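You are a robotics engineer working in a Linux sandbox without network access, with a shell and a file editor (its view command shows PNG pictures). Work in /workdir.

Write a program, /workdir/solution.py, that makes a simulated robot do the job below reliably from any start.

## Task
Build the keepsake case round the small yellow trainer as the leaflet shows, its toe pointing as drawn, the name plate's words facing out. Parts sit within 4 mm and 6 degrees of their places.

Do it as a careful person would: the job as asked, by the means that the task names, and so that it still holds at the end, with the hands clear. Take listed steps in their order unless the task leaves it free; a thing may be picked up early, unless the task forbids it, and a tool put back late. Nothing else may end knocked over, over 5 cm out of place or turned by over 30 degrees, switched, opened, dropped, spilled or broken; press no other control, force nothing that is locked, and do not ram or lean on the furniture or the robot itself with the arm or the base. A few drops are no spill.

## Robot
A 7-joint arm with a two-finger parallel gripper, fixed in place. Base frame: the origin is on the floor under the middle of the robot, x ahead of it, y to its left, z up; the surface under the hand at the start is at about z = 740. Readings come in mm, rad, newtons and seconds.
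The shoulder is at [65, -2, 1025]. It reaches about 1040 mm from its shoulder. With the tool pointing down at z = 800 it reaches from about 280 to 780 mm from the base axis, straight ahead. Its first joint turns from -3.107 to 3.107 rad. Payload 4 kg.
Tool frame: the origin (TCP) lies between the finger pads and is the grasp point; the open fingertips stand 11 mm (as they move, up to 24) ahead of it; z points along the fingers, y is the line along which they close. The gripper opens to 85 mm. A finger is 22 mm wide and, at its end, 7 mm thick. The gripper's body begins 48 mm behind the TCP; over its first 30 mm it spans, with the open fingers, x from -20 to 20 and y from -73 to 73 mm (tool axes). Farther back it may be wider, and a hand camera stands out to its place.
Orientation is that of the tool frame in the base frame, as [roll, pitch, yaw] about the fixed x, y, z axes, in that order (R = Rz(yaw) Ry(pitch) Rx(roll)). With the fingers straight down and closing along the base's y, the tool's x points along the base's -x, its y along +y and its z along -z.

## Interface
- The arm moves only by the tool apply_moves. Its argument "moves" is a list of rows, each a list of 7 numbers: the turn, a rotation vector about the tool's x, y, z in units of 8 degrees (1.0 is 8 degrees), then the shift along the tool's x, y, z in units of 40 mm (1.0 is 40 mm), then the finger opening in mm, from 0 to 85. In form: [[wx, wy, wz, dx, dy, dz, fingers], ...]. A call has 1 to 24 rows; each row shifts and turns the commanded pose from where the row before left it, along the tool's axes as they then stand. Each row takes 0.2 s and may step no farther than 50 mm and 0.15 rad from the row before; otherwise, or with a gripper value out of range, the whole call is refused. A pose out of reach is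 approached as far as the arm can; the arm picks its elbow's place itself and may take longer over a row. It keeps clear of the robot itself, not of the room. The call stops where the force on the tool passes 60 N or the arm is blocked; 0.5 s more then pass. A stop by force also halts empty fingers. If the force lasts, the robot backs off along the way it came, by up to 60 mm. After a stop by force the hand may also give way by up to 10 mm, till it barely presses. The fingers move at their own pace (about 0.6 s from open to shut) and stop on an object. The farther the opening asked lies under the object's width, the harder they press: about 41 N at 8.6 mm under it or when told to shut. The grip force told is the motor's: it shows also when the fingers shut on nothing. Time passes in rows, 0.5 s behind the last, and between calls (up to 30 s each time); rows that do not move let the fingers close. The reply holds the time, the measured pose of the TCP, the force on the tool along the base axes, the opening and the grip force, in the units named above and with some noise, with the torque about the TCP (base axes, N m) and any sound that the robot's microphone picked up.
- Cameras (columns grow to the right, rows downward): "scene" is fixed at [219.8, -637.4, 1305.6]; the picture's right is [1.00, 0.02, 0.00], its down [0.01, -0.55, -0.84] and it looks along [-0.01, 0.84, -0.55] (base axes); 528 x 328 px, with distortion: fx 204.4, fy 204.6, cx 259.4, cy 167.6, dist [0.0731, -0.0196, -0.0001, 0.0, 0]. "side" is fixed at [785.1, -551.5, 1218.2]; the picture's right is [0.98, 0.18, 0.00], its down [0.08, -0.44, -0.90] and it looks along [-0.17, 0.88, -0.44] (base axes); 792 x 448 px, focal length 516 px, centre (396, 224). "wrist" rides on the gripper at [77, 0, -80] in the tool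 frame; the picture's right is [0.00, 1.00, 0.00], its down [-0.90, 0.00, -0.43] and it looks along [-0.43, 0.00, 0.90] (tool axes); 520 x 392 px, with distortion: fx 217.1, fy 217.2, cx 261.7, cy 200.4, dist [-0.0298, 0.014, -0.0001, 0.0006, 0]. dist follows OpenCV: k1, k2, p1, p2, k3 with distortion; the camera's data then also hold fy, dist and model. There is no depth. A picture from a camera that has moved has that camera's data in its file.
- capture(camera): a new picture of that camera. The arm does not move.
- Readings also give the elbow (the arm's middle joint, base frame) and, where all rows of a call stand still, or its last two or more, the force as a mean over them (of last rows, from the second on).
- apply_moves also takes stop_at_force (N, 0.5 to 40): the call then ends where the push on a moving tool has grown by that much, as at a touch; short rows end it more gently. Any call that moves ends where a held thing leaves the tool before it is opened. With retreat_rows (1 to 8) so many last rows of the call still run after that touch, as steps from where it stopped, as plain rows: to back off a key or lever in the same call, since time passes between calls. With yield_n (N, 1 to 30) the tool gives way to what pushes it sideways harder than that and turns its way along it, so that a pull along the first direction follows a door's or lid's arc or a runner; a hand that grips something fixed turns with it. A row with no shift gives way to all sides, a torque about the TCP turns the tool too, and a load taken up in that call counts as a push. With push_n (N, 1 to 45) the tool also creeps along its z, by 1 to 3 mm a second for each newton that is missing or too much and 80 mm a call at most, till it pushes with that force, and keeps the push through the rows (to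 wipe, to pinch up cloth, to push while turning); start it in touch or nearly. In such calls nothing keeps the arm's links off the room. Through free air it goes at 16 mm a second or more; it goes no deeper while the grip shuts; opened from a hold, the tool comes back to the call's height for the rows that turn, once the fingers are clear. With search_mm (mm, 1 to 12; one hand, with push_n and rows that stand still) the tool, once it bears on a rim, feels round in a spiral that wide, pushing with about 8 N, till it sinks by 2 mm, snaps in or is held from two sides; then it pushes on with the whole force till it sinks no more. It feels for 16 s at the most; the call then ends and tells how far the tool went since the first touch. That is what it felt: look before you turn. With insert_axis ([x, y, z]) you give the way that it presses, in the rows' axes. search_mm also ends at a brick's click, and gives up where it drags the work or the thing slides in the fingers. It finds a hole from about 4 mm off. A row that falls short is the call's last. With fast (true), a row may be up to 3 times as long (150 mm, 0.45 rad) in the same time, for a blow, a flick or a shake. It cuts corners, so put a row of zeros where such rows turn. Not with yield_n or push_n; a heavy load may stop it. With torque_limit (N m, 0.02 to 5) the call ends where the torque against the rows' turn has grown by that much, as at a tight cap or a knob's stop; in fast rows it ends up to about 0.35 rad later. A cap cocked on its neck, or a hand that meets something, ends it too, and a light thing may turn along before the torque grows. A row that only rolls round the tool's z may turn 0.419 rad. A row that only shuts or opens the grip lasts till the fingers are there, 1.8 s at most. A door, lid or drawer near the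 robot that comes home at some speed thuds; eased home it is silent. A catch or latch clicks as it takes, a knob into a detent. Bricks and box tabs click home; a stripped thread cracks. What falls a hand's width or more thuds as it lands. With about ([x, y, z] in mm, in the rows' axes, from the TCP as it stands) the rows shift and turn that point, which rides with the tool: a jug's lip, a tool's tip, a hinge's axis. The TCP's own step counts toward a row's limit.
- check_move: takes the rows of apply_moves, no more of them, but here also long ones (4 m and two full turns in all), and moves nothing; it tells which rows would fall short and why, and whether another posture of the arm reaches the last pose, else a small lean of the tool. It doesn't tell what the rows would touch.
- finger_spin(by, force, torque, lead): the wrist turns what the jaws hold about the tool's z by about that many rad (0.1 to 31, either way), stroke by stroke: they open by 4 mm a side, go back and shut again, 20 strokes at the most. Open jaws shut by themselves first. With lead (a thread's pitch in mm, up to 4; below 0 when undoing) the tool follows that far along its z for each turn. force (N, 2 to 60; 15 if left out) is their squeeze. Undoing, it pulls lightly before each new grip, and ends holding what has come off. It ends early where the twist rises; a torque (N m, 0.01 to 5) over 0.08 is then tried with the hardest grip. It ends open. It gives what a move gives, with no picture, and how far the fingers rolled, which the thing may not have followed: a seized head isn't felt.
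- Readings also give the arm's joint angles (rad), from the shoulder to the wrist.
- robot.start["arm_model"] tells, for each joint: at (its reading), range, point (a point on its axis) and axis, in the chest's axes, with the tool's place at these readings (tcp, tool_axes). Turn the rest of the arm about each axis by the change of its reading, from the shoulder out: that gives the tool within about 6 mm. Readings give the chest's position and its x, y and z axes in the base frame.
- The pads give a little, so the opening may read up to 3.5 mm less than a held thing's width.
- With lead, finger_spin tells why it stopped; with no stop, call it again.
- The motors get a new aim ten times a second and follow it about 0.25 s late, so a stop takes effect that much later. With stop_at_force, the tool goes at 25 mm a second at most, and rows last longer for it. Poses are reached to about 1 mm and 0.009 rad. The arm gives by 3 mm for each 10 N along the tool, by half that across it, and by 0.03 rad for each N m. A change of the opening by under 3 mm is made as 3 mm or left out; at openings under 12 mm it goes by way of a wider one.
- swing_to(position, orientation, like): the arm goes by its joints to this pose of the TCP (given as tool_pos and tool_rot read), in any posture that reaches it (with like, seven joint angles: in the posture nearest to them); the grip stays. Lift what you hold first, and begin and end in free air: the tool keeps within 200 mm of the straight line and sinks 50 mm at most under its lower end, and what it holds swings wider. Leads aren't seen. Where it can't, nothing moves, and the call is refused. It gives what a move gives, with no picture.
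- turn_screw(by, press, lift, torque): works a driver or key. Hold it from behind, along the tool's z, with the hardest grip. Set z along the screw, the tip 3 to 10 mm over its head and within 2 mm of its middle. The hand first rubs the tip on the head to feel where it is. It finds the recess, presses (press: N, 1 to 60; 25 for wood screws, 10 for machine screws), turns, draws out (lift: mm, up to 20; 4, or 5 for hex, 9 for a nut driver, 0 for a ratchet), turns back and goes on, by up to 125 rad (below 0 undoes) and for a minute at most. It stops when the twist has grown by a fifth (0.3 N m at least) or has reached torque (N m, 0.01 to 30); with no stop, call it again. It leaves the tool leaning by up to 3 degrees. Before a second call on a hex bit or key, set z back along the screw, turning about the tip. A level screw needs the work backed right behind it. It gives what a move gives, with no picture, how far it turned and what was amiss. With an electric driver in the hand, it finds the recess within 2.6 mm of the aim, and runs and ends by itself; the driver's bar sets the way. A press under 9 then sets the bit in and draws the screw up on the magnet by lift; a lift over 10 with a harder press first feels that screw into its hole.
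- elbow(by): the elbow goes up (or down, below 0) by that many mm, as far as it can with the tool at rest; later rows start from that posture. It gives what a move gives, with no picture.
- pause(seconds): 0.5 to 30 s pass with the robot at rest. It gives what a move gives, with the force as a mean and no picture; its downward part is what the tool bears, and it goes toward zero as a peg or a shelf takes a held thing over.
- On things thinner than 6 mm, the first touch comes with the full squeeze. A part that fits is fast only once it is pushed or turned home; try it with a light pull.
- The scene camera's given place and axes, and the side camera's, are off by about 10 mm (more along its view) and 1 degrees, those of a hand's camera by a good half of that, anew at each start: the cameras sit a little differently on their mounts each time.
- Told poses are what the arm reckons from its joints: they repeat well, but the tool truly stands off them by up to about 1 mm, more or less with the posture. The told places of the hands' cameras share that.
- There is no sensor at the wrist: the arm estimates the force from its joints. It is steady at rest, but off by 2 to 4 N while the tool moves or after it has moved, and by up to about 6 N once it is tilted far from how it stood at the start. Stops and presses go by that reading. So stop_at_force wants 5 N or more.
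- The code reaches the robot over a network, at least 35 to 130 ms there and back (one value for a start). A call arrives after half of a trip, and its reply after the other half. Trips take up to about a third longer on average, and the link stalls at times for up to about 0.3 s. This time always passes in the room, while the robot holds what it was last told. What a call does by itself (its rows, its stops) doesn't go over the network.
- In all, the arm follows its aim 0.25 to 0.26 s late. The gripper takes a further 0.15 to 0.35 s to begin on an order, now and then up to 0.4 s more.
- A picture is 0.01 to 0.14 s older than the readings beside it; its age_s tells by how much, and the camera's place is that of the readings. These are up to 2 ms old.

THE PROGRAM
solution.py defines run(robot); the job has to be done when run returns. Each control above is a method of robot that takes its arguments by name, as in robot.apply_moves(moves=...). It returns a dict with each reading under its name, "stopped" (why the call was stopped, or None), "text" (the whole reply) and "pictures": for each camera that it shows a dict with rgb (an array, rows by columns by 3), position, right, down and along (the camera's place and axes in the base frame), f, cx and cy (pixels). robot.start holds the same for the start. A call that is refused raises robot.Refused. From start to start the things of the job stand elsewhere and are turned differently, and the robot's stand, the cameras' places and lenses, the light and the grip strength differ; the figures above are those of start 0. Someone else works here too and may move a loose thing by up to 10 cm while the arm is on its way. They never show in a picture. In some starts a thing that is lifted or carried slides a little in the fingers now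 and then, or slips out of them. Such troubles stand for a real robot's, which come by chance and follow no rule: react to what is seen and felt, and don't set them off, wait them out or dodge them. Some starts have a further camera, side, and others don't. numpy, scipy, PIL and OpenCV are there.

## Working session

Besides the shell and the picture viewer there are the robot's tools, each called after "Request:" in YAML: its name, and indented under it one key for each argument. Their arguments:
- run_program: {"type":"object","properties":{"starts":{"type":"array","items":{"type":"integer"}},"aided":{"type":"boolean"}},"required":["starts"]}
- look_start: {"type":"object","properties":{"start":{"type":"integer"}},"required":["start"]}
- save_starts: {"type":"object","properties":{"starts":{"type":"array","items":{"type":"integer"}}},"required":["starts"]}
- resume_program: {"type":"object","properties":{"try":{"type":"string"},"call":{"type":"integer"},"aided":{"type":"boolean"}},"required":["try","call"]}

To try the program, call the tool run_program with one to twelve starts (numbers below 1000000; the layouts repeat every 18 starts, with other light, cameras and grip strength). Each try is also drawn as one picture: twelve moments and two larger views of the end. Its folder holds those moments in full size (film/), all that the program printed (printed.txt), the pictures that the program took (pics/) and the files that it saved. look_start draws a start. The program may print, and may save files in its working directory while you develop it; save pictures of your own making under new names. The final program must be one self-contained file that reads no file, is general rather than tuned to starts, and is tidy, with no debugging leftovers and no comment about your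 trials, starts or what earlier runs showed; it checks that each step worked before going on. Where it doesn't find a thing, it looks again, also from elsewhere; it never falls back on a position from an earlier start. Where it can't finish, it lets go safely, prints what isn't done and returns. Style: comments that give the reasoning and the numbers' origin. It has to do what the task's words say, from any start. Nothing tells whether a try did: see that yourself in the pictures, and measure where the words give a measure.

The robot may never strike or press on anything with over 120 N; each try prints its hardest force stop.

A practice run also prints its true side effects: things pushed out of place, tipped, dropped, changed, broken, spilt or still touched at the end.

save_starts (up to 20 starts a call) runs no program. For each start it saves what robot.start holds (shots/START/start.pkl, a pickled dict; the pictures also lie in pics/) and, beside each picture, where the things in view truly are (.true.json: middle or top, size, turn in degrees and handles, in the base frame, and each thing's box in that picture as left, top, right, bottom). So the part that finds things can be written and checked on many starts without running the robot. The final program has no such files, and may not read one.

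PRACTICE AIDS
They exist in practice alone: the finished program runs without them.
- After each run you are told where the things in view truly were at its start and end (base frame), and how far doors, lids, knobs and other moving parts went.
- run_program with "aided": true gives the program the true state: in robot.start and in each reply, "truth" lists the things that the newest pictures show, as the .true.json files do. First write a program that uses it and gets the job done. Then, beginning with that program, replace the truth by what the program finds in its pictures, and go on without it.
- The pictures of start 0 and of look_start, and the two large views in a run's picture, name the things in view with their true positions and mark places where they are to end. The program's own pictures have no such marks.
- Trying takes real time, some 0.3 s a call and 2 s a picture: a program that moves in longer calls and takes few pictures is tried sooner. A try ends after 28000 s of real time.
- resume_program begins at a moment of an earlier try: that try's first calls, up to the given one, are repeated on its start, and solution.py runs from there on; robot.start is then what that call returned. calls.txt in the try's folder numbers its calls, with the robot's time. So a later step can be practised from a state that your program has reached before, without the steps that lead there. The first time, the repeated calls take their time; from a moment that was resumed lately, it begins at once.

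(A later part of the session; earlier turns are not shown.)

```bash
cd /workdir; cat src/g_bench.py
```

```text
# --------------------------------------------------------------------------- getting about

class Bench:
    """The arm among the things: what it sees of them, and the ways that keep clear of them."""

    TOP = Boxes.of((-1500, 1500, -1500, 1500, TABLE - 50, TABLE))

    def __init__(self, robot):
        self.robot, self.arm = robot, Arm(robot)
        self.mount = told_mount(robot.start['pictures']['wrist'], self.arm.pose)
        self.cast, self.shaken = None, False   # the light's colour; whether something has just fallen
        others, self.parts = kit()
        self.base, self.board, self.rack, self.leaflet = others
        self.things = others + self.parts

    @property
    def held(self):
        return next((part for part in self.parts if part.bearer is self.arm), None)

    def solids(self, but=(), opaque=False):
        """The boxes of all that is known and not in the hand."""
        return sum((thing.shape.solids.at(thing.pose) for thing in self.things
                    if thing.local is not None and thing.bearer is not self.arm and thing not in but
                    and not (opaque and thing.shape.glass)), Boxes())

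    def load(self):
        """The hand with what it holds, in the tool frame."""
        held = self.held
        return hand(self.arm.gap) + (held.shape.solids.at(held.local) if held else Boxes())

    @property
    def safe(self):
        """The height above which only the leaflet is in the way, wherever things are moved to."""
        # A part that is lost may be standing on its end.
        return 25 + max([TRAY + 118] + [TABLE + 225 if part.lost_at is not None else part.shape.solids.at(part.pose).heights[1]
                                        for part in self.parts if part.local is not None and part is not self.held])

    # ---- ways

    def column(self, pose, load, height):
        """Poses up from `pose` till `load` is above `height`; they bend where the reach ends."""
        poses, rise = [pose], height - load.at(pose).heights[0]
        count = max(0, int(np.ceil(rise / 25)))
        wrist = self.arm.wrist(pose)
        inward = np.r_[wrist[:2], 0] / np.hypot(*wrist[:2]) * (-3 if np.linalg.norm(wrist) > 500 else 3)
        for _ in range(count):
            pose = shift(z=rise / count) @ pose
            while self.arm.spare_reach(pose) < min(8, self.arm.spare_reach(shift(*inward) @ pose)):
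                pose = shift(*inward) @ pose
            poses.append(pose)
        return poses

    def swing_room(self, postures, load):
        """The least gap on a swing by the joints through these postures; it may not sag much either."""
        solids = self.solids() + self.TOP.at(shift(z=self.safe - 40 - TABLE))
        return min(load.at(self.arm.forward(joints)[0]).gap(solids)
                   for one, two in zip(postures, postures[1:])
                   for joints in np.linspace(one, two, 3 + int(np.abs(two - one).max() / 0.06)))

    def travel(self, goal):
        """Straight up, over everything and straight down to `goal`, feeling for a touch there."""
        load = self.load()
        self.checked(self.arm.line(*self.column(self.arm.aim, load, self.safe + 10)[1:]))
        down = self.column(goal, load, self.safe + 10)[::-1]
        ends = [self.arm.aim, down[0]]
        postures = [np.array(self.arm.reading['joint angles']), self.arm.posture(down[0])]
        # A swing bulges and sags; if the plain one comes near anything, go higher and further in.
        routes = []
        for rise, inward in ((0, 0), (40, 40), (80, 100), (140, 180)):
            stops = [shift(*turn(z=self.arm.bearing(end[:3, 3]))[:2, 0] * -min(
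                inward, np.linalg.norm(end[:2, 3]) - 400), rise) @ end for end in ends if rise]
            joints = [self.arm.posture(stop) for stop in stops] + postures[1:]
            routes.append((self.swing_room(postures[:1] + joints, load), stops + ends[1:], joints))
            if routes[-1][0] >= min([22] + [load.at(end).gap(self.solids()) - 4 for end in ends]):
                break
        room, stops, joints = max(routes, key=lambda route: route[0])
        if room < 4:
            raise Trouble('there is no clear way for the hand')
        for stop, posture in zip(stops, joints):
            self.checked(self.arm.swing(stop, posture))
        self.checked(self.arm.line(*down[1:], stop_at_force=10))

    def checked(self, stopped):
        """For a move through what should be free air."""
        held = self.held
        if held and ('left the tool' in (stopped or '') or not held.grip.holds(self.arm.gap)):
            note('slipped', held, six_of(held.pose), six_of(held.taken_from[0]))
            held.lost_at, self.shaken = held.pose[:3, 3], True
            # A pane often drops back into its slot, where it shows best to a look at that very place.
            held.astray |= not held.shape.glass
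            held.put(*held.taken_from)
            raise Trouble(f'the {held.name} slipped out of the fingers')
        if stopped:
            raise Trouble(f'the arm was stopped on its way ({stopped})')

    # ---- pictures

    def shoot(self):
        """A picture at rest, as it may be 0.14 s older than the arm's reading."""
        self.arm.rest_a_moment()
        return View(self.robot.capture(camera='wrist')['pictures']['wrist'], self.arm.pose, self.arm.gap)

    def past_the_load(self, view):
        held = self.held
        return view.behind(held.shape.solids.at(held.pose)) if held and not held.shape.glass else view

    def gaze(self):
        """The camera's best line of sight past the fingers and what they hold, in the tool frame."""
        # The fingers fill the picture's lower part; the rest is centred 10 degrees off the tool's z.
        lines = np.array([turn(y=out)[:3, 2] for out in (-10, -3, 4, 10)])
        held, eye = self.held, self.mount[:3, 3]
        if held is None:
            return lines[0]
        return lines[held.shape.solids.at(held.local).hide(eye, eye + 300 * lines, slack=-8).argmin()]

    def viewpoint(self, point, headings, lean=0.0, higher=0.0):
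        """The pose over everything, nearest to those asked for, from which a point is seen; if any."""
        load, solids, options, gaze = self.load(), self.solids(), [], self.gaze()
        for heading, aside, out, more in itertools.product(
                headings, (0, -25, 25, -50, 50), (0, 15, 30, 45, 60), (0, 40, 80)):
            pose = pointing_down(heading + aside, lean - out)
            sight = pose[:3, :3] @ gaze
            pose[:3, 3] = point - pose[:3, :3] @ self.mount[:3, 3]
            back = (self.safe + 10 + higher + more - load.at(pose).heights[0]) / -sight[2]
            pose[:3, 3] -= back * sight
            roll = abs(self.arm.roll(pose))
            if self.arm.spare_reach(pose) > 10 and roll < 140 and 0 < back < 700:
                options.append((abs(aside) / 25 + out / 15 + more / 40 + roll / 200, pose))
        options.sort(key=lambda option: option[0])
        return next((pose for _, pose in options if load.at(pose).gap(solids) > 25), None)

    def look_from(self, pose):
        if pose is None:
            raise Trouble('there is no place to look from')
        self.travel(pose)
        return self.past_the_load(self.shoot())

    def look_at(self, point, headings, lean=0.0, higher=0.0):
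        return self.look_from(self.viewpoint(point, headings, lean, higher))

    def look_round(self, point, higher=0.0):
        """Two views of a point, from sides at right angles."""
        return [self.look_at(point, [self.arm.bearing(point) + side], higher=higher) for side in (-45, 45)]

    def look_about(self, point, higher=0.0):
        """Up to four views of a point, each slanting by some 30 degrees from another side."""
        poses = [self.viewpoint(point, [self.arm.bearing(point) + side], lean, higher)
                 for side, lean in ((-45, 20), (-45, -40), (45, -40), (45, 20))]
        return [self.look_from(pose) for pose in poses if pose is not None]

    # ---- finding things

    def fit(self, thing, views, pose=None, hunt=3.0, **options):
        pose, shape = thing.pose if pose is None else pose, thing.shape
        options.setdefault('spread', shape.spread)
        fit = Fit(shape.edges, shape.solids, pose, self.solids([thing], opaque=True), views, self.mount,
                  pose @ shape.foot, hunt=hunt, **options)
        fit.good = fit.support >= shape.enough and fit.weakest >= 0.6 * shape.enough
        return fit

    def spot(self, thing, views, middle, radius, marks=(), taken=()):
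        """A loose thing's rough pose by its colours, and how well they agree."""
        marks, middle = thing.shape.marks + list(marks), np.r_[middle[:2], thing.level]
        pose, _ = search(marks, views, self.mount, self.cast, middle, radius, range(0, 360, 5), 5, taken)
        return search(marks, views, self.mount, self.cast, pose[:3, 3], 16, yaw_of(pose) + np.arange(-6, 7), 2)

    def settle(self, thing, views, pose, hunt=5.0):
        """The best fit near a rough pose, or near one of its twins if that is clearly better."""
        # Any one way of closing in may be caught by a wrong edge; bold outlines allow a second one.
        ways = [dict(hunt=hunt)] + [dict(hunt=0, reaches=(12, 8, 5, 3))] * (thing.bearer is None)
        fits = [max((self.fit(thing, views, self.fit(thing, views, pose @ turn(z=angle), **way).pose, hunt - 3)
                     for way in ways), key=lambda fit: fit.support) for angle in (0, *thing.shape.twins)]
        note('twins', thing.name, [round(float(fit.support), 2) for fit in fits])
        return max(fits, key=lambda fit: fit.support + 0.1 * (fit is fits[0]))

    def confirm(self, thing, views):
        """Whether the base or a tray is about where it was; if so, it is measured afresh."""
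        if thing is self.base and self.parts[-1].bearer is thing:
            return True   # the lid hides it
        fit = self.fit(thing, views)
        note('confirm', thing, fit)
        if fit.good:
            thing.put(shift(*fit.pose[:2, 3], thing.level) @ turn(z=yaw_of(fit.pose)))
        return fit.good

    def survey(self):
        """Find everything from high up; where that fails, add views from further out and elsewhere."""
        views = []
        # A view takes in some 100 degrees.
        for bearings, radius in (((70, 45, 20, -5), 400), ((95, -30, -55), 400), ((-15, 10, 35, 60), 500)):
            try:
                for bearing in bearings:
                    self.travel(turn(z=bearing) @ shift(radius, 0, 1130) @ pointing_down(0, -35))
                    views.append(self.shoot())
                return self.identify(views)
            except Trouble as trouble:
                print(f'Looking again: {trouble}.')
        raise Stuck('the kit is not found')

    def identify(self, views):
        """Place the loose things by their colours and then, with the camera's mount known, exactly."""
        self.cast = table_chroma(views)
        loose = [thing for thing in self.things if thing.level]
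        middle = np.mean([view.tool[:2, 3] for view in views], axis=0) * 1.6
        for thing in loose:
            # The rack is much like a part of the board.
            pose, agreed = self.spot(thing, views, middle, 560, thing.marks, [self.board.pose] if thing is self.rack else [])
            note('survey', thing.name, six_of(pose)[[0, 1, 5]].round(), '%.2f' % agreed)
            if agreed < 0.6:
                raise Trouble(f'the {thing.name} is not seen')
            thing.put(pose)
        for part in self.parts:
            if part.holder:
                part.put(part.holder.pose @ part.home, part.holder)
        views = views + self.calibrate(views)
        for thing in loose[1:]:
            fit = self.settle(thing, views, self.spot(thing, views, thing.pose[:3, 3], 40, thing.marks)[0])
            note('settled', thing, fit)
            thing.put(fit.pose)
        for tray in (self.rack, self.board):
            self.turn_right_way(tray, views)

    def turn_right_way(self, tray, views):
        """A tray's outline fits both ways round; the right one is that in which its parts show."""
        poses, shown = [tray.pose, tray.pose @ turn(z=180)], []
        for pose in poses:
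            tray.put(pose)
            shown.append(np.mean([self.fit(part, views).support for part in self.parts if part.bearer is tray]))
        note('right way', tray.name, np.array(shown))
        tray.put(poses[np.argmax(shown)])
        # Stray edges alone support a model by about 0.3.
        if max(shown) < 0.4:
            raise Trouble(f'the parts on the {tray.name} are not seen')

    def calibrate(self, far_views):
        """Measure the base and the camera's mount together, from four sides; returns those views.

        Turned about the base, an error of the mount moves round with the hand, and so shows.
        """
        point = self.base.pose[:3, 3]
        views = [self.look_at(point, [self.arm.bearing(point) + side]) for side in (-130, -45, 45, 130)]
        free = dict(spread=(10, 10, 0, 0, 0, 3), mount_spread=(6, 6, 6, 0.7, 0.7, 0.7))
        others = self.solids([self.base], opaque=True)
        # The felt comes first, as its bold outline can be caught from far off.
        felt = Fit(BASE.edges[:4], BASE.solids, self.base.pose, others, views + far_views, self.mount,
                   self.base.pose, reaches=(24, 16, 10, 6, 3), **free)
        fit = max((Fit(BASE.edges, BASE.solids, pose, others, views + far_views, felt.mount, pose, **free)
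                   for pose in (felt.pose, felt.pose @ turn(z=180))), key=lambda fit: fit.support)
        note('calibrated', self.base, fit, six_of(inv(self.mount) @ fit.mount))
        if fit.support < 0.8:
            raise Trouble('the views of the base do not agree')
        self.mount = fit.mount
        self.base.put(fit.pose)
        return views

    def find_again(self, thing):
        """Whether a loose thing that isn't where it was can be found; it may have been moved by 100 mm."""
        point = thing.pose[:3, 3]
        views = []
        for higher, radius in ((80, 140), (180, 300)):
            views += self.look_round(point, higher)
            pose, _ = self.spot(thing, views, point, radius)
            if thing.shape in (RACK, BOARD) and abs(wrap(yaw_of(pose) - yaw_of(thing.pose))) > 90:
                pose = pose @ turn(z=180)
            fit = self.settle(thing, views, pose)
            note('found again', thing, fit)
            if fit.good:
                thing.put(fit.pose)
                return True
        return False

    def clues(self, part, views):
        """What the views show of a part's colours, beyond all else that is known."""
        known = [(self.TOP, 'table'), (Boxes.of((*FELT, 0, 1.3)).at(self.base.pose), 'felt')] + [
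            (thing.shape.solids.at(thing.pose), 'mixed' if thing.shape in (TRAINER, LEAFLET) else thing.shape.colours)
            for thing in self.things if thing is not part]
        return [Clues(view, self.mount, self.cast, known, part.shape.colours.split()) for view in views]

    def seek(self, part):
        """Find a part that has fallen, however it lies: by its colours from afar, then from close by."""
        shape, views = part.shape, []
        point = np.r_[(part.pose[:3, 3] if part.lost_at is None else part.lost_at)[:2], FLOOR]
        guesses = [part.pose] + [self.base.pose @ place for place in part.places]
        part.astray = True
        for radius, higher in ((280, 0), (450, 100)):
            part.lost_at = point
            views += self.look_about(point, higher)
            # What it fell on may have been pushed a little.
            for thing in self.things:
                if thing.level and thing is not part and thing is not self.leaflet:
                    fit = self.fit(thing, views)
                    note('review', thing, fit)
                    if fit.good and len(fit.hits) > 80:
                        thing.put(fit.pose, thing.bearer)
            ground, others = Ground(self.solids([part]), point), self.solids([part], opaque=True)
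            clues = self.clues(part, views)
            poses, _ = likely_poses(shape, clues, ground, point, radius, guesses)
            part.put(poses[0])
            part.lost_at, middle = None, (part.pose @ shape.middle)[:3, 3]
            near = self.look_about(middle)
            views += near
            poses, cover = likely_poses(shape, clues + self.clues(part, near), ground, middle, 60, [*poses[:3], *guesses])
            fit = best_fit(shape, poses, cover, views, self.mount, others)
            note('sought', part, fit, '%.2f' % fit.colours, fit.pose[2, :3])
            if len(fit.hits) > 150 and fit.support - shape.enough > max(0, 0.1 - 2 * fit.colours):
                break
        else:
            part.lost_at = point
            raise Stuck(f'the {part.name} is not to be found')
        pose = ground.snapped(shape, fit.pose)
        if shape is POST:
            pose = by_its_grooves(pose, views, self.mount, others)
        if shape.glass and tilt_of(pose) > 90:
            pose = shape.turned(pose, turn(x=180))
        part.put(pose, self.base if shape is LID and self.covers_case(pose) else None)
        return views

    def covers_case(self, pose):
        return pose[2, 3] > FLOOR + 100 and np.linalg.norm(pose[:2, 3] - self.base.pose[:2, 3]) < 130
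```

```bash
cd /workdir; cat src/h_job.py
```

```text
# --------------------------------------------------------------------------- the job

class Job(Bench):
    """Takes each part from where it stands to its place in the case."""

    LIFT = 28.0    # out of a holder, whose rails are 18 mm high, with room to spare
    HOVER = 18.0   # over the point where a part begins to go in; it may have slid down in the fingers
    SLIDE = 40.0   # the fingers reach 36 mm down a part; beyond that it is out of them
    # A hole draws a part in from about 1.3 mm off, so these offsets cover some 2.5 mm all round.
    NUDGES = [(0, 0)] + [turn(z=angle)[:2, 0] * 1.5 for angle in (90, 270, 30, 210, 150, 330)]

    def __init__(self, robot):
        super().__init__(robot)
        self.slid = np.eye(4)   # how far the base has been slid in all

    # ---- choosing a grip

    def off_and_up(self, part, grip, way, height):
        """The open hand's poses from a grip up to `height`: straight up, or by `way` if the part has fallen."""
        *way, last = way if part.astray else way[:1]
        return way + self.column(last, hand(grip.opening), height)

    def strain(self, part, poses, ways, rise):
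        """How awkward each of the grips' ways (last axis) is for the arm with a part at each of `poses`."""
        return np.max([self.arm.strain(poses[..., None, :, :] @ [way[end] for way in ways], rise)
                       for end in ((0, -1) if part.astray else (0,))], axis=0)

    def costs(self, part, grips, goals, entry, start=None):
        """What it costs to bring a part to each goal by each grip (last axis), taking it at `start`."""
        return ([grip.cost for grip in grips] + self.strain(part, goals, [grip.leaving for grip in grips], entry + self.HOVER)
                + (0 if start is None else self.strain(part, start, [grip.taking for grip in grips], self.LIFT)))

    def choose(self, part, grips, goals, entry, dislike=0.0):
        """Set the cheapest grip that leaves room round the hand at both ends; returns its goal's index."""
        solids, safe = self.solids([part]) + self.TOP, self.safe
        # Round a fallen part, the fingertips have to come close to what it lies on.
        tight, tips = (0.5, shift(z=-3)) if part.astray else (1.5, np.eye(4))

        def room(boxes, poses, least=15.0):
            for pose in poses:
                least = least and min(least, boxes.at(pose).gap(solids, 15))
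                least *= least > tight
            return least

        rooms = {part.grip: 15.0} if part is self.held else {
            grip: room(hand(grip.opening), self.off_and_up(part, grip, self.upright(part) @ grip.taking, safe))
            for grip in grips if self.arm.strain(part.pose @ grip.taking[0], self.LIFT) < np.inf}
        grips, best, choice = [grip for grip in rooms if rooms[grip]], np.inf, None
        if not grips:
            return None
        costs = (self.costs(part, grips, goals, entry, None if part is self.held else part.pose).T + dislike).T
        least = costs + [12 / max(rooms[grip], 2) for grip in grips]
        for goal, k in zip(*np.unravel_index(np.argsort(least, axis=None), least.shape)):
            if least[goal, k] >= best:
                break
            grip = grips[k]
            boxes = hand(grip.opening) + fingers(grip.width).at(tips)
            gap = room(boxes, self.column(goals[goal] @ grip.pose, boxes, safe), rooms[grip])
            gap = gap and room(hand(grip.opening), self.off_and_up(part, grip, goals[goal] @ grip.leaving, safe), gap)
            if gap and costs[goal, k] + 12 / max(gap, 2) < best:
                best, choice, part.grip = costs[goal, k] + 12 / max(gap, 2), goal, grip
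        note('plan', part, round(float(best), 1), len(grips), len(goals), part.grip and six_of(part.grip.pose))
        return choice

    def plan(self, part):
        """Choose a grip and a place in the case."""
        choice = self.choose(part, part.grips, self.base.pose @ part.places, part.entry)
        part.place = None if choice is None else part.places[choice]
        return choice is not None

    def rests(self, part):
        """Where a fallen part can be set down: groups of (poses, how deep it goes in), the upright first.

        A post or the wall stands on its pegs on level ground, a sheet in its holder or its place. A
        sheet can also stand on its end in the holder, and all but a pane can be picked up lying.
        """
        shape, home = part.shape, part.holder.pose @ part.home
        frames, solids = [thing.pose for thing in (self.base, self.rack, self.board)], self.solids([part])

        def level(way, marks=Boxes()):
            return Ground(solids + marks, self.base.pose[:3, 3]).level_spots(shape, way, frames), FREE

        def held_in(*angles):
            poses = [shape.turned(home, turn(y=angle) @ turn(z=yaw)) for angle in angles for yaw in (0, 180)]
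            return shift(z=TRAY - shape.solids.at(poses[0]).heights[0]) @ poses, part.sunk

        if shape in (POST, WALL):
            ways = [turn(x=90), turn(x=-90)] + [turn(y=90), turn(y=-90)] * (shape is POST)
            return [level(np.eye(4), BASE_MARKS.at(self.base.pose))] + [level(way) for way in ways]
        return ([held_in(0, 180 * shape.glass), (self.base.pose @ part.places, part.entry)]
                + [held_in(90), held_in(-90)] * (shape is not LONG_PANE)
                + [level(turn(x=angle)) for angle in (90, -90) if shape is PLATE])

    def plan_rest(self, part):
        """Choose a grip and where to set a part down for a new one; returns that pose and its depth."""
        groups = self.rests(part) if part.astray and part.holder else [(part.taken_from[0][None], part.sunk)]
        upright, dislikes = groups[0][0], []
        for poses, _ in groups:
            dislike = np.abs(np.linalg.norm(poses[:, :2, 3], axis=1) - 570) / 80 + 3 * len(dislikes[:1])
            if len(poses) and len(upright) and abs(poses[0, 2, 2]) < 0.5:
                # The arm can't always turn it upright at once; then the grip after this one has to.
                ground = part.shape.solids.at(poses[0]).heights[0]
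                grips = [grip for grip in odd_grips(part) if hand(grip.opening).at(poses[0] @ grip.taking[0]).heights[0] > ground]
                finish = self.costs(part, grips, upright[::1 + len(upright) // 200], FREE).min(0)
                dislike += 10 + (finish + self.strain(part, poses, [grip.taking for grip in grips], self.LIFT)).min(1)
                dislike += 30 * (np.abs(poses - part.pose)[:, :3] < (0.5, 0.5, 0.5, 40)).all((1, 2))
            dislikes.append(dislike)
        poses = np.concatenate([poses for poses, _ in groups])
        entries = [entry for poses, entry in groups for _ in poses]
        choice = self.choose(part, odd_grips(part), poses, min(entries), np.concatenate(dislikes))
        if choice is None:
            raise Stuck(f'no grip on the {part.name} is both within reach and clear')
        note('rest', part, six_of(poses[choice]), poses[choice][2, :3])
        return poses[choice], entries[choice]

    def handy_case(self):
        """Where the base should be slid for all its places to be well within reach, if anywhere."""
        case = self.base.pose
        outward = turn(z=self.arm.bearing(case[:3, 3]))[:3, :3]
        grid = np.arange(-120, 61, 6), np.arange(-30, 31, 15), np.arange(-32, 33, 4)
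        moves = np.array(list(itertools.product(*grid)))

        def moved(move):
            return shift(*outward @ (*move[:2], 0)) @ case @ turn(z=move[2])

        cases = np.array([moved(move) for move in moves])
        # A cost of 4 is still easy. A slide may end a step of the grid short, so those count too.
        costs = [self.costs(part, part.grips, cases[:, None] @ part.places, part.entry,
                            None if part.astray else part.pose).min((1, 2))
                 for part in self.parts if part.bearer is not self.base]
        strain = np.clip(np.array(costs) - 4, 0, 100).sum(0)
        strain = maximum_filter(strain.reshape([len(ticks) for ticks in grid]), (3, 1, 3)).ravel()
        effort = moves.any(1) + np.hypot(moves[:, 0], moves[:, 1]) / 60 + np.abs(moves[:, 2]) / 40
        # Beyond 5 cm or 30 degrees in all, the base would count as out of place: only as a last resort.
        whole = self.slid @ inv(case) @ cases
        effort += 20 * ((np.hypot(whole[:, 0, 3], whole[:, 1, 3]) > 44) | (whole[:, 0, 0] < np.cos(np.radians(26))))
        solids = self.solids([self.base] + [part for part in self.parts if part.bearer is self.base])
        for move in moves[np.argsort(strain + effort)]:
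            if not move.any():
                return None
            if min(BASE.solids.at(moved(move * share)).gap(solids) for share in (1, 0.5)) > 6:
                return moved(move)

    # ---- taking

    def locate(self, part):
        """Measure a part where it stands, after making sure of what it stands in; returns the views."""
        for _ in range(0 if part.astray else 3):
            if part.holder and part.bearer is part.holder:
                part.put(part.holder.pose @ part.home, part.holder)
            point, yaw = part.shape.solids.at(part.pose).middle[0], yaw_of(part.pose)
            if part.bearer is None:
                views = self.look_round(point)
            else:
                views = [self.look_at(point, [yaw - 90, yaw + 90], -45 if part.shape is PLATE else 0)]
            if part.bearer is None or self.confirm(part.bearer, views):
                # What has been put back may stand anywhere along its slot.
                fit = max((self.settle(part, views, part.pose @ shift(x), 3)
                           for x in ((0, -9, 9, -18, 18) if part.taken_from else (0,))), key=lambda fit: fit.support)
                note('located', part, fit)
                if fit.good:
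                    part.put(fit.pose, part.bearer)
                    if part.shape is PLATE and self.faces_back(part, views[0]):
                        part.put(part.pose @ turn(z=180), part.bearer)
                    part.lost_at = None
                    return views
                if part.lost_at is not None:
                    break
            if not self.find_again(part.bearer or part):
                break
        return self.seek(part)

    def faces_back(self, plate, view):
        """Whether the words are on the plate's +y side: they stand on grey, its back is bare brass."""
        side = np.sign(carry(inv(plate.pose), view.eye(self.mount))[1])
        face = [[(x, 1.5 * side, z) for x in range(-20, 21, 2)] for z in range(-15, -6, 2)]
        yellow = np.median(sample(chroma(view), view.pixels(carry(plate.pose, face), self.mount))[..., 1])
        note('brass', side, round(float(yellow - self.cast[1]), 2), carry(inv(plate.pose), view.eye(self.mount)))
        return (yellow - self.cast[1] > 0.6) == (side < 0)

    def upright(self, part):
        """A part's pose once the pads have squared it: a leaning sheet stands up on its foot."""
        if part.shape is LID or part.astray:
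            return part.pose
        foot = part.pose @ part.shape.foot
        return shift(*foot[:3, 3]) @ turn(z=yaw_of(foot)) @ inv(part.shape.foot)

    def grasp(self, part, views):
        """Close the fingers on a part by the chosen grip."""
        arm, grip = self.arm, part.grip
        above = part.shape.solids.at(part.pose).heights[1] + 15
        arm.fingers(grip.opening)
        self.travel(self.off_and_up(part, grip, self.upright(part) @ grip.taking, above)[-1])
        if not part.astray:
            # A last look, from close by: it may have been moved while the arm was on its way.
            view = self.shoot()
            fit = self.fit(part, views + [view], hunt=0)
            near = self.fit(part, [view], fit.pose, hunt=0)
            note('before the grip', part, fit, near)
            if not (fit.good and near.support > 0.8 * part.shape.enough):
                part.astray, part.missed = part.missed, True
                raise Trouble(f'the {part.name} is no longer where it was seen')
            part.put(fit.pose, part.bearer)
        way = self.off_and_up(part, grip, self.upright(part) @ grip.taking, above)
        stopped = arm.line(*way[::-1], speed=40, stop_at_force=8)
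        # Next to a fallen part, the fingertips may well touch what it lies on.
        if not stopped or np.linalg.norm(arm.pose[:3, 3] - way[0][:3, 3]) < 3:
            arm.fingers(max(0, grip.width - 15))
            arm.rest_a_moment()
        gap = arm.gap
        if not grip.holds(gap - np.clip(gap - grip.width, 0, grip.wedged)):
            self.let_go(part, grip.opening, grip.taking)
            raise Trouble(f'the fingers stand {gap} mm apart at the {part.name}' + f' ({stopped})' * bool(stopped))
        if part.bearer is not self.base:
            part.taken_from = self.upright(part), part.bearer
        # The pads centre the part and square it; only in their plane does it stay as it stood.
        off = six_of(inv(arm.pose) @ way[0]) * (1, 0, 1, 0, 1, 0)
        part.put(arm.pose @ step(off) @ inv(grip.pose), arm)

    def pick(self, part, views):
        """Take a part and lift it clear of what it stood in."""
        self.grasp(part, views)
        fit = self.in_hand(part, self.shoot())
        part.as_gripped = fit.change[:6] if fit.support > 0.6 else np.zeros(6)
        note('gripped', part, self.arm.gap, fit)
        clear = part.shape.solids.at(part.pose).heights[0] + self.LIFT
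        self.checked(self.arm.line(*self.column(self.arm.aim, part.shape.solids.at(part.local), clear), speed=30))

    # ---- placing

    def in_hand(self, part, view):
        """Fit a held part: it can slide and turn in the plane of the pads."""
        frame = view.tool @ shift(z=fingertip(part.grip.width) - 11)
        return Fit(part.shape.edges, part.shape.solids, view.tool @ part.local, Boxes(), [view], self.mount,
                   frame, (3, 0.3, 3, 0.3, 3, 0.3), hunt=4)

    def follow_slide(self, part):
        """Allow for a slide in the fingers. Set against the fit at the grip, the model's errors cancel."""
        fit = self.in_hand(part, self.shoot())
        slide = (fit.change[:6] - part.as_gripped) * (1, 0, 1, 0, 1, 0)
        note('in hand', part, slide, fit)
        if fit.support > 0.6 and (np.abs(slide) > 1 + 2 * fit.doubt[:6]).any():
            note('SLID', part, slide)
            part.put(fit.frame @ step(slide) @ inv(fit.frame) @ part.pose, self.arm)

    def see_case(self, sides=(-90, 90)):
        """A view of the case from over its middle, in which it is measured or from which it is sought."""
        for _ in range(2):
            view = self.look_at(self.base.pose[:3, 3], yaw_of(self.base.pose) + np.array(sides))
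            if self.confirm(self.base, [view]):
                return view
            self.find_again(self.base)
        raise Trouble('the case is not seen')

    def hover(self, part):
        """Bring a part over its place, and measure the case from there unless the lid hides it."""
        for _ in range(4):
            if not self.plan(part):
                raise Trouble(f'the {part.name} does not reach its place in this grip')
            self.travel(shift(z=part.entry + self.HOVER) @ self.base.pose @ part.place @ inv(part.local))
            view = self.shoot()
            note('hover', part)
            self.checked(None)
            if part.shape is LID or self.confirm(self.base, [self.past_the_load(view)]):
                return
            self.find_again(self.base)
        raise Trouble('the case is not seen from over its place')

    def lower(self, goal, speed):
        """Move a held part till it is there or meets something; the reading is up to 4 N off."""
        self.arm.line(goal, speed=speed, stop_at_force=9)
        self.checked(None)

    def feel_down(self, part, place, entry, aside, clear):
        """Go `aside` of a place at the height `clear`, and down till the part rests; returns its height."""
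        arm = self.arm
        goal = place @ shift(*aside) @ inv(part.local)

        def height():
            return part.pose[2, 3] - place[2, 3]

        if height() < clear:
            self.checked(arm.line(shift(z=goal[2, 3] + clear - arm.aim[2, 3]) @ arm.aim, speed=20))
        self.lower(shift(z=clear) @ goal, 15)
        arm.rest_a_moment()
        # The joints stop a little short of their aim, and stay so on the way down.
        goal = shift(*(arm.aim - arm.pose)[:2, 3] * 0.7) @ goal
        self.lower(shift(z=max(entry - 7, -3)) @ goal, 8)
        if entry > 7 and (not arm.reading['stopped'] or height() < entry / 2):
            # 3 mm beyond its place the arm presses with about 5 N.
            self.lower(shift(z=-3) @ goal, 20 if entry > 20 else 8)
        note('felt', part, np.array(aside), height(), arm.force)
        return height()

    def seat(self, part, place, entry):
        """Put a held part `entry` deep into a place; where it lands on the rim, try a little aside."""
        home = min(entry / 2, 20)
        height = self.feel_down(part, place, entry, (0, 0), entry + self.HOVER - 5)
        if height < -2.3 and entry < FREE:
            raise Trouble(f'the {part.name} finds nothing to rest on')
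        if height < home:
            return
        # It is on the rim, or it is home and has slid down in the fingers: a touch well beside the
        # opening, where there is only rim, tells by how much.
        most = height if height < self.SLIDE else max(height - entry, 0)
        slide = self.feel_down(part, place, entry, (0, -6), entry + most + 4) - entry
        part.put(shift(z=-np.clip(slide, 0, self.SLIDE)) @ part.pose, self.arm)
        if not any(self.feel_down(part, place, entry, nudge, entry + 4) < home for nudge in self.NUDGES):
            raise Trouble(f'the {part.name} does not go in')

    def let_go(self, part, opening, way):
        """Open the fingers and rise clear of a part."""
        self.arm.fingers(opening)
        clear = part.shape.solids.at(part.pose).heights[1] + 25
        self.checked(self.arm.line(*self.off_and_up(part, part.grip, self.arm.aim @ inv(way[0]) @ way, clear), speed=50))

    def release(self, part, pose, bearer):
        """Let go of a part that rests at `pose`."""
        part.put(pose, bearer)
        self.let_go(part, part.grip.width + 12, part.grip.leaving)

    def verify(self, part):
        """See that a part sits in its place, with a millimetre and two degrees to spare."""
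        views = [self.see_case()]
        # A pane barely shows there; but it was felt to go down its whole height between the posts.
        if part.shape.glass:
            return
        for last in (False, True):
            fit = self.fit(part, views)
            off = six_of(inv(part.pose) @ fit.pose)
            note('placed', part, fit, off)
            if fit.good and np.linalg.norm(off[:3]) < 3 and np.linalg.norm(off[3:]) < 4:
                return
            if not last:
                views.append(self.see_case((0, 180)))
        if fit.good:
            part.put(fit.pose, self.base)
        raise Trouble(f'the {part.name} is not seen in its place')

    def set_down(self, part, pose, entry):
        """Set a held part down outside the case."""
        self.travel(shift(z=entry + self.SLIDE) @ pose @ inv(part.local))
        self.seat(part, pose, entry)
        self.release(part, pose, None if part.astray else part.holder)
        # A pane is the same both ways up, so one that stands in the rack is as the kit had it.
        if part.shape.glass and abs(pose[2, 2]) > 0.5:
            part.put(pose, part.holder)
            part.astray = False

    def put_back(self):
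        self.set_down(self.held, *self.plan_rest(self.held))

    def draw_case_near(self):
        """Slide the base by its wall where some of its places are hard to reach; returns whether it did."""
        wall = self.parts[0]
        goal = self.handy_case() if wall.bearer is self.base else None
        if goal is None:
            return False
        note('handy', six_of(inv(self.base.pose) @ goal))
        views = self.locate(wall)
        if self.choose(wall, wall.grips, (goal @ wall.place)[None], 0) is None:
            return False
        self.grasp(wall, views)
        before = self.base.pose
        self.arm.line(goal @ inv(before) @ self.arm.aim, speed=15, stop_at_force=20)
        case = wall.pose @ inv(wall.place)
        self.base.put(shift(*case[:2, 3], FLOOR) @ turn(z=yaw_of(case)))
        self.release(wall, self.base.pose @ wall.place, self.base)
        # The wall twists in the fingers, so the base lags behind.
        self.see_case()
        self.slid = self.slid @ inv(before) @ self.base.pose
        note('slid', six_of(self.slid))
        return True

    def take(self, part):
        """Get a part into the hand by a grip that will do for its place."""
        # The case is best moved while it is still empty.
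        for _ in range(2 * (part is self.parts[1] and not part.taken_from)):
            if not self.draw_case_near():
                break
        for _ in range(4):
            if part.shape is LID and part.taken_from:   # in the hand, it will hide the case
                self.see_case()
            views = self.locate(part)
            if tilt_of(part.pose) < 40 and self.plan(part):
                return self.pick(part, views)
            if part.astray and part.holds:
                rest = self.plan_rest(part)
                self.pick(part, views)
                self.set_down(part, *rest)
            elif not self.draw_case_near():
                break
        raise Trouble(f'no grip on the {part.name} will do for its place')

    def build_in(self, part, attempts=7):
        """One step of the leaflet; after a trouble it goes on from whatever state things are in."""
        second_go = False
        for _ in range(attempts):
            try:
                # What has failed twice in one grip gets a new one; a pane does so at once, as the
                # camera sees it edge-on and can't tell whether it has turned in the fingers.
                if self.held and (second_go or part.shape.glass or part.grip not in part.grips):
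                    self.put_back()
                second_go = self.held is part
                if not second_go:
                    self.take(part)
                self.hover(part)
                # A slide of the lid can't be felt, as it goes in so little. The trainer is squashed.
                if part.shape is LID or second_go and part.shape is not TRAINER:
                    self.follow_slide(part)
                self.seat(part, self.base.pose @ part.place, part.entry)
                part.astray = False
                self.release(part, self.base.pose @ part.place, self.base)
                return self.verify(part)
            except Trouble as trouble:
                print(f'Trouble with the {part.name}: {trouble}.')
        raise Stuck(f'the {part.name} could not be put in')

    def disturbed(self):
        """The parts that have to be put in again after a fall: only the trainer stands loose in the case."""
        trainer = next(part for part in self.parts if part.shape is TRAINER)
        shaken, self.shaken = self.shaken, False
        try:
            if shaken and trainer.bearer is self.base and self.parts[-1].bearer is not self.base:
                self.verify(trainer)
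        except Trouble as trouble:
            print(f'After the fall, {trouble}.')
            return [trainer]
        return []

    def stand_clear(self):
        """Leave nothing in the hand, and the hand above everything."""
        try:
            if self.held:
                self.put_back()
            self.arm.line(*self.column(self.arm.aim, self.load(), self.safe + 10)[1:])
        except Stuck as trouble:
            print(f'While clearing up: {trouble}.')


def run(robot):
    job = Job(robot)
    to_do = list(job.parts)
    try:
        job.survey()
        while to_do:
            job.build_in(to_do[0])
            to_do[:1] = job.disturbed()
        print('The case is built.')
    except Stuck as trouble:
        print(f'Stopped: {trouble}. Not in place: {", ".join(part.name for part in to_do)}.')
    job.stand_clear()
```

```bash
cd /workdir; cat dev/tail.py dev/vw.py dev/mk.sh dev/mkx.sh dev/lg.sh dev/ed.py; ls dev runs runs/023* | head -80
```

```text
# ---- development tail (never in the final program)
import pickle as _pk, time as _time
np.set_printoptions(precision=2, suppress=True, linewidth=220)
_D = dict(job=None, views=[], truth={}, seen={})
_NAMES = {'base':'oak case base','rack':'pane rack','board':'case lid board','leaflet':'leaflet','back wall':'case back wall','left post':'grooved post','right post':'grooved post','trainer':'small yellow trainer','left pane':'short pane','right pane':'short pane','long pane':'long pane','name plate':'name plate','lid':'oak case lid'}
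_CENTRE = {'base':(0,-10.6,-9.5),'rack':(0,0,4.5),'board':(0,0,3.5),'leaflet':(0,96,132),'back wall':(0,0,-57.5),'left post':(0,0,-57.5),'right post':(0,0,-57.5),'trainer':(-.75,-.85,36.5),'left pane':(0,0,-50),'right pane':(0,0,-50),'long pane':(0,0,-50),'name plate':(0,0,-15),'lid':(0,0,-18)}
_LOG=open('log.txt','w')
def _log(*a): print(*a,file=_LOG,flush=True)
def _err(thing, pose):
    L=[t for t in _D.get('last_truth') or [] if t['name']==_NAMES[thing.name]]
    if not L: return ''
    c=carry(pose,_CENTRE[thing.name]); t=min(L,key=lambda t:np.linalg.norm(c-t['centre']))
    e=(t['centre']-c)@pose[:3,:3]; per=90 if 'post' in thing.name or thing.name in('rack','board') else 180
    return ' TRUE-EST[%.1f %.1f %.1f yaw %.1f tilt %s]'%(*e,(t['yaw']-yaw_of(pose)+per/2)%per-per/2,t['tilt'])
def note(tag,*a):
    job=_D['job']; out=[]; thing=None
    for x in a:
        if isinstance(x,Thing): thing=x; out.append(x.name)
        elif isinstance(x,Fit): out.append('{sup %.2f/%.2f n%d d %s ±%s%s}'%(x.support,x.weakest,len(x.hits),np.round(x.change[:6],1),np.round(x.doubt[:6],1),_err(thing,x.pose) if thing and tag!='gripped' or thing and x is a[-1] else ''))
        elif isinstance(x,float): out.append('%.1f'%x)
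        else: out.append(str(x))
    if thing is not None and tag in('in hand','gripped','hover'): out.append('believed'+_err(thing,thing.pose))
    if tag in('SLID','slipped'): _print(tag,out[0])
    _log('%6.1f v%d %s:'%(job.arm.reading.get('clock',0),len(_D['views'])-1,tag),*out)
class _Spy:
    def __init__(s,r): s._r=r; s.start=r.start; s.Refused=r.Refused
    def __getattr__(s,n):
        f=getattr(s._r,n)
        def call(**k):
            r=f(**k)
            if r.get('stopped') or r.get('sound'): _log('   [%s] %.1f stopped=%s sound=%s F=%s gap=%s'%(n,r.get('clock',0),r.get('stopped'),r.get('sound'),r.get('wrist_force'),r.get('finger_gap')))
            if n=='capture':
                _D['last_truth']=r.get('truth'); _D['pic']=r['pictures']
                job=_D['job']; held=job.held
                _D['views'].append(dict(pic=r['pictures'],tool=job.arm.pose,gap=job.arm.gap,truth=r.get('truth'),mount=job.mount,held=held and (held.name,held.local),things={t.name:t.pose for t in job.things if t.local is not None},clock=job.arm.reading.get('clock')))
                for t in r.get('truth') or []:
                    L=_D['seen'].setdefault(t['name'],[])
                    if not any(np.linalg.norm(np.subtract(t['centre'],u['centre']))<3 for u in L):
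                        if len(L)>=(2 if t['name'] in('grooved post','short pane') else 1) and not(held and _NAMES[held.name]==t['name']): _log('   TRUTH NEW',t['name'],t['centre'],t['yaw'],t['tilt'],'was',L[-1]['centre'],L[-1]['yaw'])
                        L.append(t)
            return r
        return call
import builtins; _print=builtins.print
def print(*a,file=None,**k):
    _print(*a,file=_LOG,flush=True)
    if file is None: _print(*a)
_init=Bench.__init__
def _init2(self,robot): _D['job']=self; _init(self,robot)
Bench.__init__=_init2
_run=run
def run(robot):
    t=_time.process_time()
    try: _run(_Spy(robot))
    finally:
        print('cpu %.0f'%(_time.process_time()-t)); _pk.dump(_D['views'],open('views.pkl','wb'))
exec(open('/workdir/dev/off.py').read())
import re
_t=open('/workdir/dev/tail.py').read()
exec(_t[_t.index('_NAMES'):_t.index('_LOG=')])
def views(run):
    L=pickle.load(open(f'/workdir/runs/{run}/views.pkl','rb')); out=[]
    for d in L:
        v=View(d['pic']['wrist'],d['tool'],d['gap']); v.d=d; out.append(v)
    return out
def lines(run):
    f=f'/workdir/runs/{run}/log.txt'
    if not os.path.exists(f): f=f'/workdir/runs/{run}/printed.txt'
    out=[]
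    for l in open(f):
        m=re.match(r'\s*([\d.]+) v(\d+) ([^:]+): (.*)',l)
        if m: out.append((int(m[2]),m[3],m[4]))
    return out
def find(run,tag,name): return [k for k,t,r in lines(run) if t==tag and r.startswith(name)]
def terr(v,name,pose):
    L=[t for t in v.d['truth'] or [] if t['name']==_NAMES[name]]
    if not L: return np.full(5,np.nan)
    c=carry(pose,_CENTRE[name]); t=min(L,key=lambda t:np.linalg.norm(c-t['centre']))
    per=90 if 'post' in name or name in('rack','board') else 180
    return np.r_[(t['centre']-c)@pose[:3,:3],(t['yaw']-yaw_of(pose)+per/2)%per-per/2,t['tilt']]
SH={t.name:t.shape for g in kit() for t in g}
def others(v,name):
    h=v.d['held'] and v.d['held'][0]
    return sum((SH[n].solids.at(p) for n,p in v.d['things'].items() if n not in(name,h) and not SH[n].glass),Boxes())
#!/bin/bash
cd /workdir; cat src/[a-z]_*.py dev/tail.py > solution.py; python3 -m py_compile solution.py && wc -l solution.py
#!/bin/bash
cd /workdir; (cat src/[a-z]_*.py dev/tail.py dev/drop.py dev/exp_rec.py; echo "KINDS=$1"; echo "UP=${2:-0.2}") > solution.py; python3 -m py_compile solution.py && wc -l solution.py
#!/bin/bash
# lg.sh run pattern [n]
grep -E "$2" /workdir/runs/$1/log.txt | sed -e 's/±\[[^]]*\]//g' -e 's/  */ /g' -e 's/TRUE-EST/E/g' -e 's/\[ /[/g' | cut -c1-${4:-210} | head -${3:-60}
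def sub(f,a,b):
    f='/workdir/src/'+f if not f.startswith('/') else f
    s=open(f).read(); assert s.count(a)==1,(f,a,s.count(a)); open(f,'w').write(s.replace(a,b))
dev:
Ms.pkl
Ms2.pkl
cal0.py
cal1.py
drop.py
ed.py
exp_drop.py
exp_mech.py
exp_raise.py
exp_rec.py
felt.py
lg.sh
load5.py
lost.py
m1.pkl
mk.sh
mkx.sh
mont.py
motion.py
off.py
plan.py
resc.py
shoe3d.py
shoeC.pkl
slides.py
t.py
tail.py
vis0.py
vw.py

runs:
002_start1
003_start1
004_start1
005_start1
006_start1
007_start1
008_start1
009_start11
009_start13
009_start2
009_start5
009_start8
009_start9
010_start1
011_start1
012_start1
013_start0
013_start10
013_start11
013_start12
013_start2
013_start3
013_start4
013_start5
013_start6
013_start7
013_start8
013_start9
014_start18
014_start20
014_start21
014_start22
014_start25
014_start26
014_start28
014_start31
014_start32
014_start33
014_start34
014_start35
015_start2
015_start20
015_start21
015_start22
015_start25
015_start26
015_start28
015_start31
```

```bash
cd /workdir; ls runs | grep -E "^02[0-9]"| tr '\n' ' '; echo; for r in runs/02[23]_*; do echo -n "$(basename $r) "; grep -E "placed: trainer" $r/log.txt | sed -e 's/±\[[^]]*\]//g' -e 's/  */ /g' | cut -c1-200 | tail -1; done
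```

```text
020_start1 020_start10 020_start11 020_start13 020_start20 020_start6 021_start1 021_start10 021_start13 021_start5 022_start48 022_start49 022_start50 022_start51 022_start52 022_start53 022_start54 022_start55 022_start56 022_start57 022_start58 022_start59 023_start50 023_start54 023_start55 023_start58 023_start60 023_start61 023_start62 023_start63 023_start64 023_start65 023_start66 023_start67 
022_start48  595.1 v46 placed: trainer {sup 0.87/0.84 n105 d [ 0.5 0. 0.3 0. 0. -0.4] TRUE-EST[0.4 -0.1 -0.8 yaw 0.2 tilt 0]} [ 0.51 0.01 0.28 0. 0. -0.4 ]
022_start49  316.4 v29 placed: trainer {sup 0.68/0.60 n202 d [-0.2 1.6 0.3 0. 0. 0.2] TRUE-EST[-0.9 -0.5 -0.8 yaw -0.2 tilt 0]} [-0.19 1.56 0.28 0. 0. 0.24]
022_start50  649.7 v53 placed: trainer {sup 0.78/0.76 n105 d [ 0. -0.2 0.3 0. 0. -0.2] TRUE-EST[-1.1 0.2 -0.8 yaw 0.3 tilt 0]} [ 0.02 -0.19 0.3 0. 0. -0.18]
022_start51  322.2 v28 placed: trainer {sup 0.86/0.80 n104 d [-0.8 -0.6 0.3 0. 0. -0.9] TRUE-EST[-0.2 -0.1 -0.8 yaw -0.3 tilt 0]} [-0.84 -0.65 0.3 0. 0. -0.86]
022_start52  301.4 v28 placed: trainer {sup 0.76/0.72 n104 d [-0.2 0. 0.4 0. 0. -0.2] TRUE-EST[-0.1 -0.6 -0.9 yaw -0.2 tilt 0]} [-0.17 0.01 0.41 0. 0. -0.24]
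022_start53  328.3 v28 placed: trainer {sup 0.74/0.74 n104 d [ 0.2 -0.8 0.4 0. 0. 0.2] TRUE-EST[-0.7 -0.2 -0.9 yaw -0.6 tilt 0]} [ 0.23 -0.83 0.39 0. 0. 0.17]
022_start54  382.1 v35 placed: trainer {sup 0.70/0.61 n105 d [0.3 2.2 0.2 0. 0. 0.8] TRUE-EST[-0.0 -0.5 -0.7 yaw -0.1 tilt 0]} [0.29 2.22 0.21 0. 0. 0.82]
022_start55  343.6 v33 placed: trainer {sup 0.57/0.52 n220 d [-0.2 1.9 0.6 0. 0. 0.4] TRUE-EST[0.4 0.6 -1.1 yaw 0.6 tilt 0]} [-0.2 1.93 0.55 0. 0. 0.41]
022_start56  372.2 v34 placed: trainer {sup 0.83/0.79 n105 d [ 0.4 0.4 0.3 0. 0. -0.1] TRUE-EST[-0.4 -0.9 -0.8 yaw -0.2 tilt 0]} [ 0.37 0.4 0.27 0. 0. -0.14]
022_start57  319.3 v28 placed: trainer {sup 0.84/0.78 n104 d [-0.5 1.5 0.3 0. 0. 0.6] TRUE-EST[-0.5 0.1 -0.8 yaw -0.2 tilt 0]} [-0.5 1.52 0.34 0. 0. 0.62]
022_start58  340.5 v31 placed: trainer {sup 0.67/0.57 n104 d [-0. -2. 0.4 0. 0. -1.3] TRUE-EST[-0.3 -0.6 -0.9 yaw 0.3 tilt 0]} [-0.02 -1.99 0.4 0. 0. -1.33]
022_start59  329.1 v28 placed: trainer {sup 0.78/0.76 n105 d [-0.3 0.7 0. 0. 0. 0.4] TRUE-EST[0.3 -0.9 -0.5 yaw 0.2 tilt 0]} [-0.31 0.74 0.01 0. 0. 0.41]
023_start50  323.5 v28 placed: trainer {sup 0.85/0.83 n104 d [ 0.1 0.8 0.2 0. 0. -0. ] TRUE-EST[-0.5 0.8 -0.7 yaw 0.0 tilt 0]} [ 0.06 0.84 0.21 0. 0. -0.01]
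023_start54  398.1 v35 placed: trainer {sup 0.73/0.69 n104 d [ 0.2 -0.1 0. 0. 0. 0. ] TRUE-EST[-0.0 -0.3 -0.5 yaw 0.6 tilt 0]} [ 0.19 -0.07 0.04 0. 0. 0.01]
023_start55  358.7 v34 placed: trainer {sup 0.77/0.71 n103 d [ 0.3 -2.5 0.3 0. 0. -3.1] TRUE-EST[0.9 0.4 -0.8 yaw -0.9 tilt 0]} [ 0.3 -2.52 0.33 0. 0. -3.05]
023_start58  401.9 v34 placed: trainer {sup 0.71/0.60 n103 d [0.3 1.7 0.2 0. 0. 1. ] TRUE-EST[0.3 0.4 -0.7 yaw 0.6 tilt 0]} [0.34 1.72 0.23 0. 0. 1.04]
023_start60  313.7 v28 placed: trainer {sup 0.90/0.87 n104 d [ 0.3 -1.4 0.1 0. 0. -0.9] TRUE-EST[0.2 -0.7 -0.6 yaw 0.4 tilt 0]} [ 0.31 -1.35 0.1 0. 0. -0.95]
023_start61  337.5 v31 placed: trainer {sup 0.89/0.87 n103 d [ 0.1 -0.5 0.3 0. 0. -0.5] TRUE-EST[-0.7 0.5 -0.8 yaw -0.0 tilt 0]} [ 0.08 -0.54 0.27 0. 0. -0.49]
023_start62  723.4 v65 placed: trainer {sup 0.92/0.89 n104 d [ 0.3 0.7 0.2 0. 0. -0.7] TRUE-EST[-0.5 -0.6 -1.2 yaw -0.3 tilt 0]} [ 0.33 0.68 0.21 0. 0. -0.66]
023_start63  362.6 v35 placed: trainer {sup 0.83/0.78 n103 d [-0.6 1.6 0.3 0. 0. 1.5] TRUE-EST[-0.3 0.4 -0.8 yaw -0.5 tilt 0]} [-0.57 1.6 0.26 0. 0. 1.47]
023_start64  457.7 v38 placed: trainer {sup 0.87/0.83 n104 d [-0.2 -1.1 0.2 0. 0. -0.8] TRUE-EST[0.3 0.4 -0.7 yaw -0.1 tilt 0]} [-0.16 -1.06 0.18 0. 0. -0.83]
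023_start65  314.8 v28 placed: trainer {sup 0.82/0.76 n104 d [0. 0.6 0.2 0. 0. 0.6] TRUE-EST[1.3 0.5 -0.7 yaw 0.6 tilt 0]} [0.01 0.59 0.21 0. 0. 0.55]
023_start66  323.2 v28 placed: trainer {sup 0.88/0.83 n104 d [0.5 1. 0.3 0. 0. 0. ] TRUE-EST[-0.5 -0.4 -0.8 yaw 0.5 tilt 0]} [0.51 1.02 0.27 0. 0. 0.04]
023_start67  292.8 v28 placed: trainer {sup 0.80/0.73 n103 d [0.1 2.3 0.3 0. 0. 0.5] TRUE-EST[-0.5 -1.1 -0.8 yaw 0.4 tilt 0]} [0.05 2.29 0.28 0. 0. 0.49]
```

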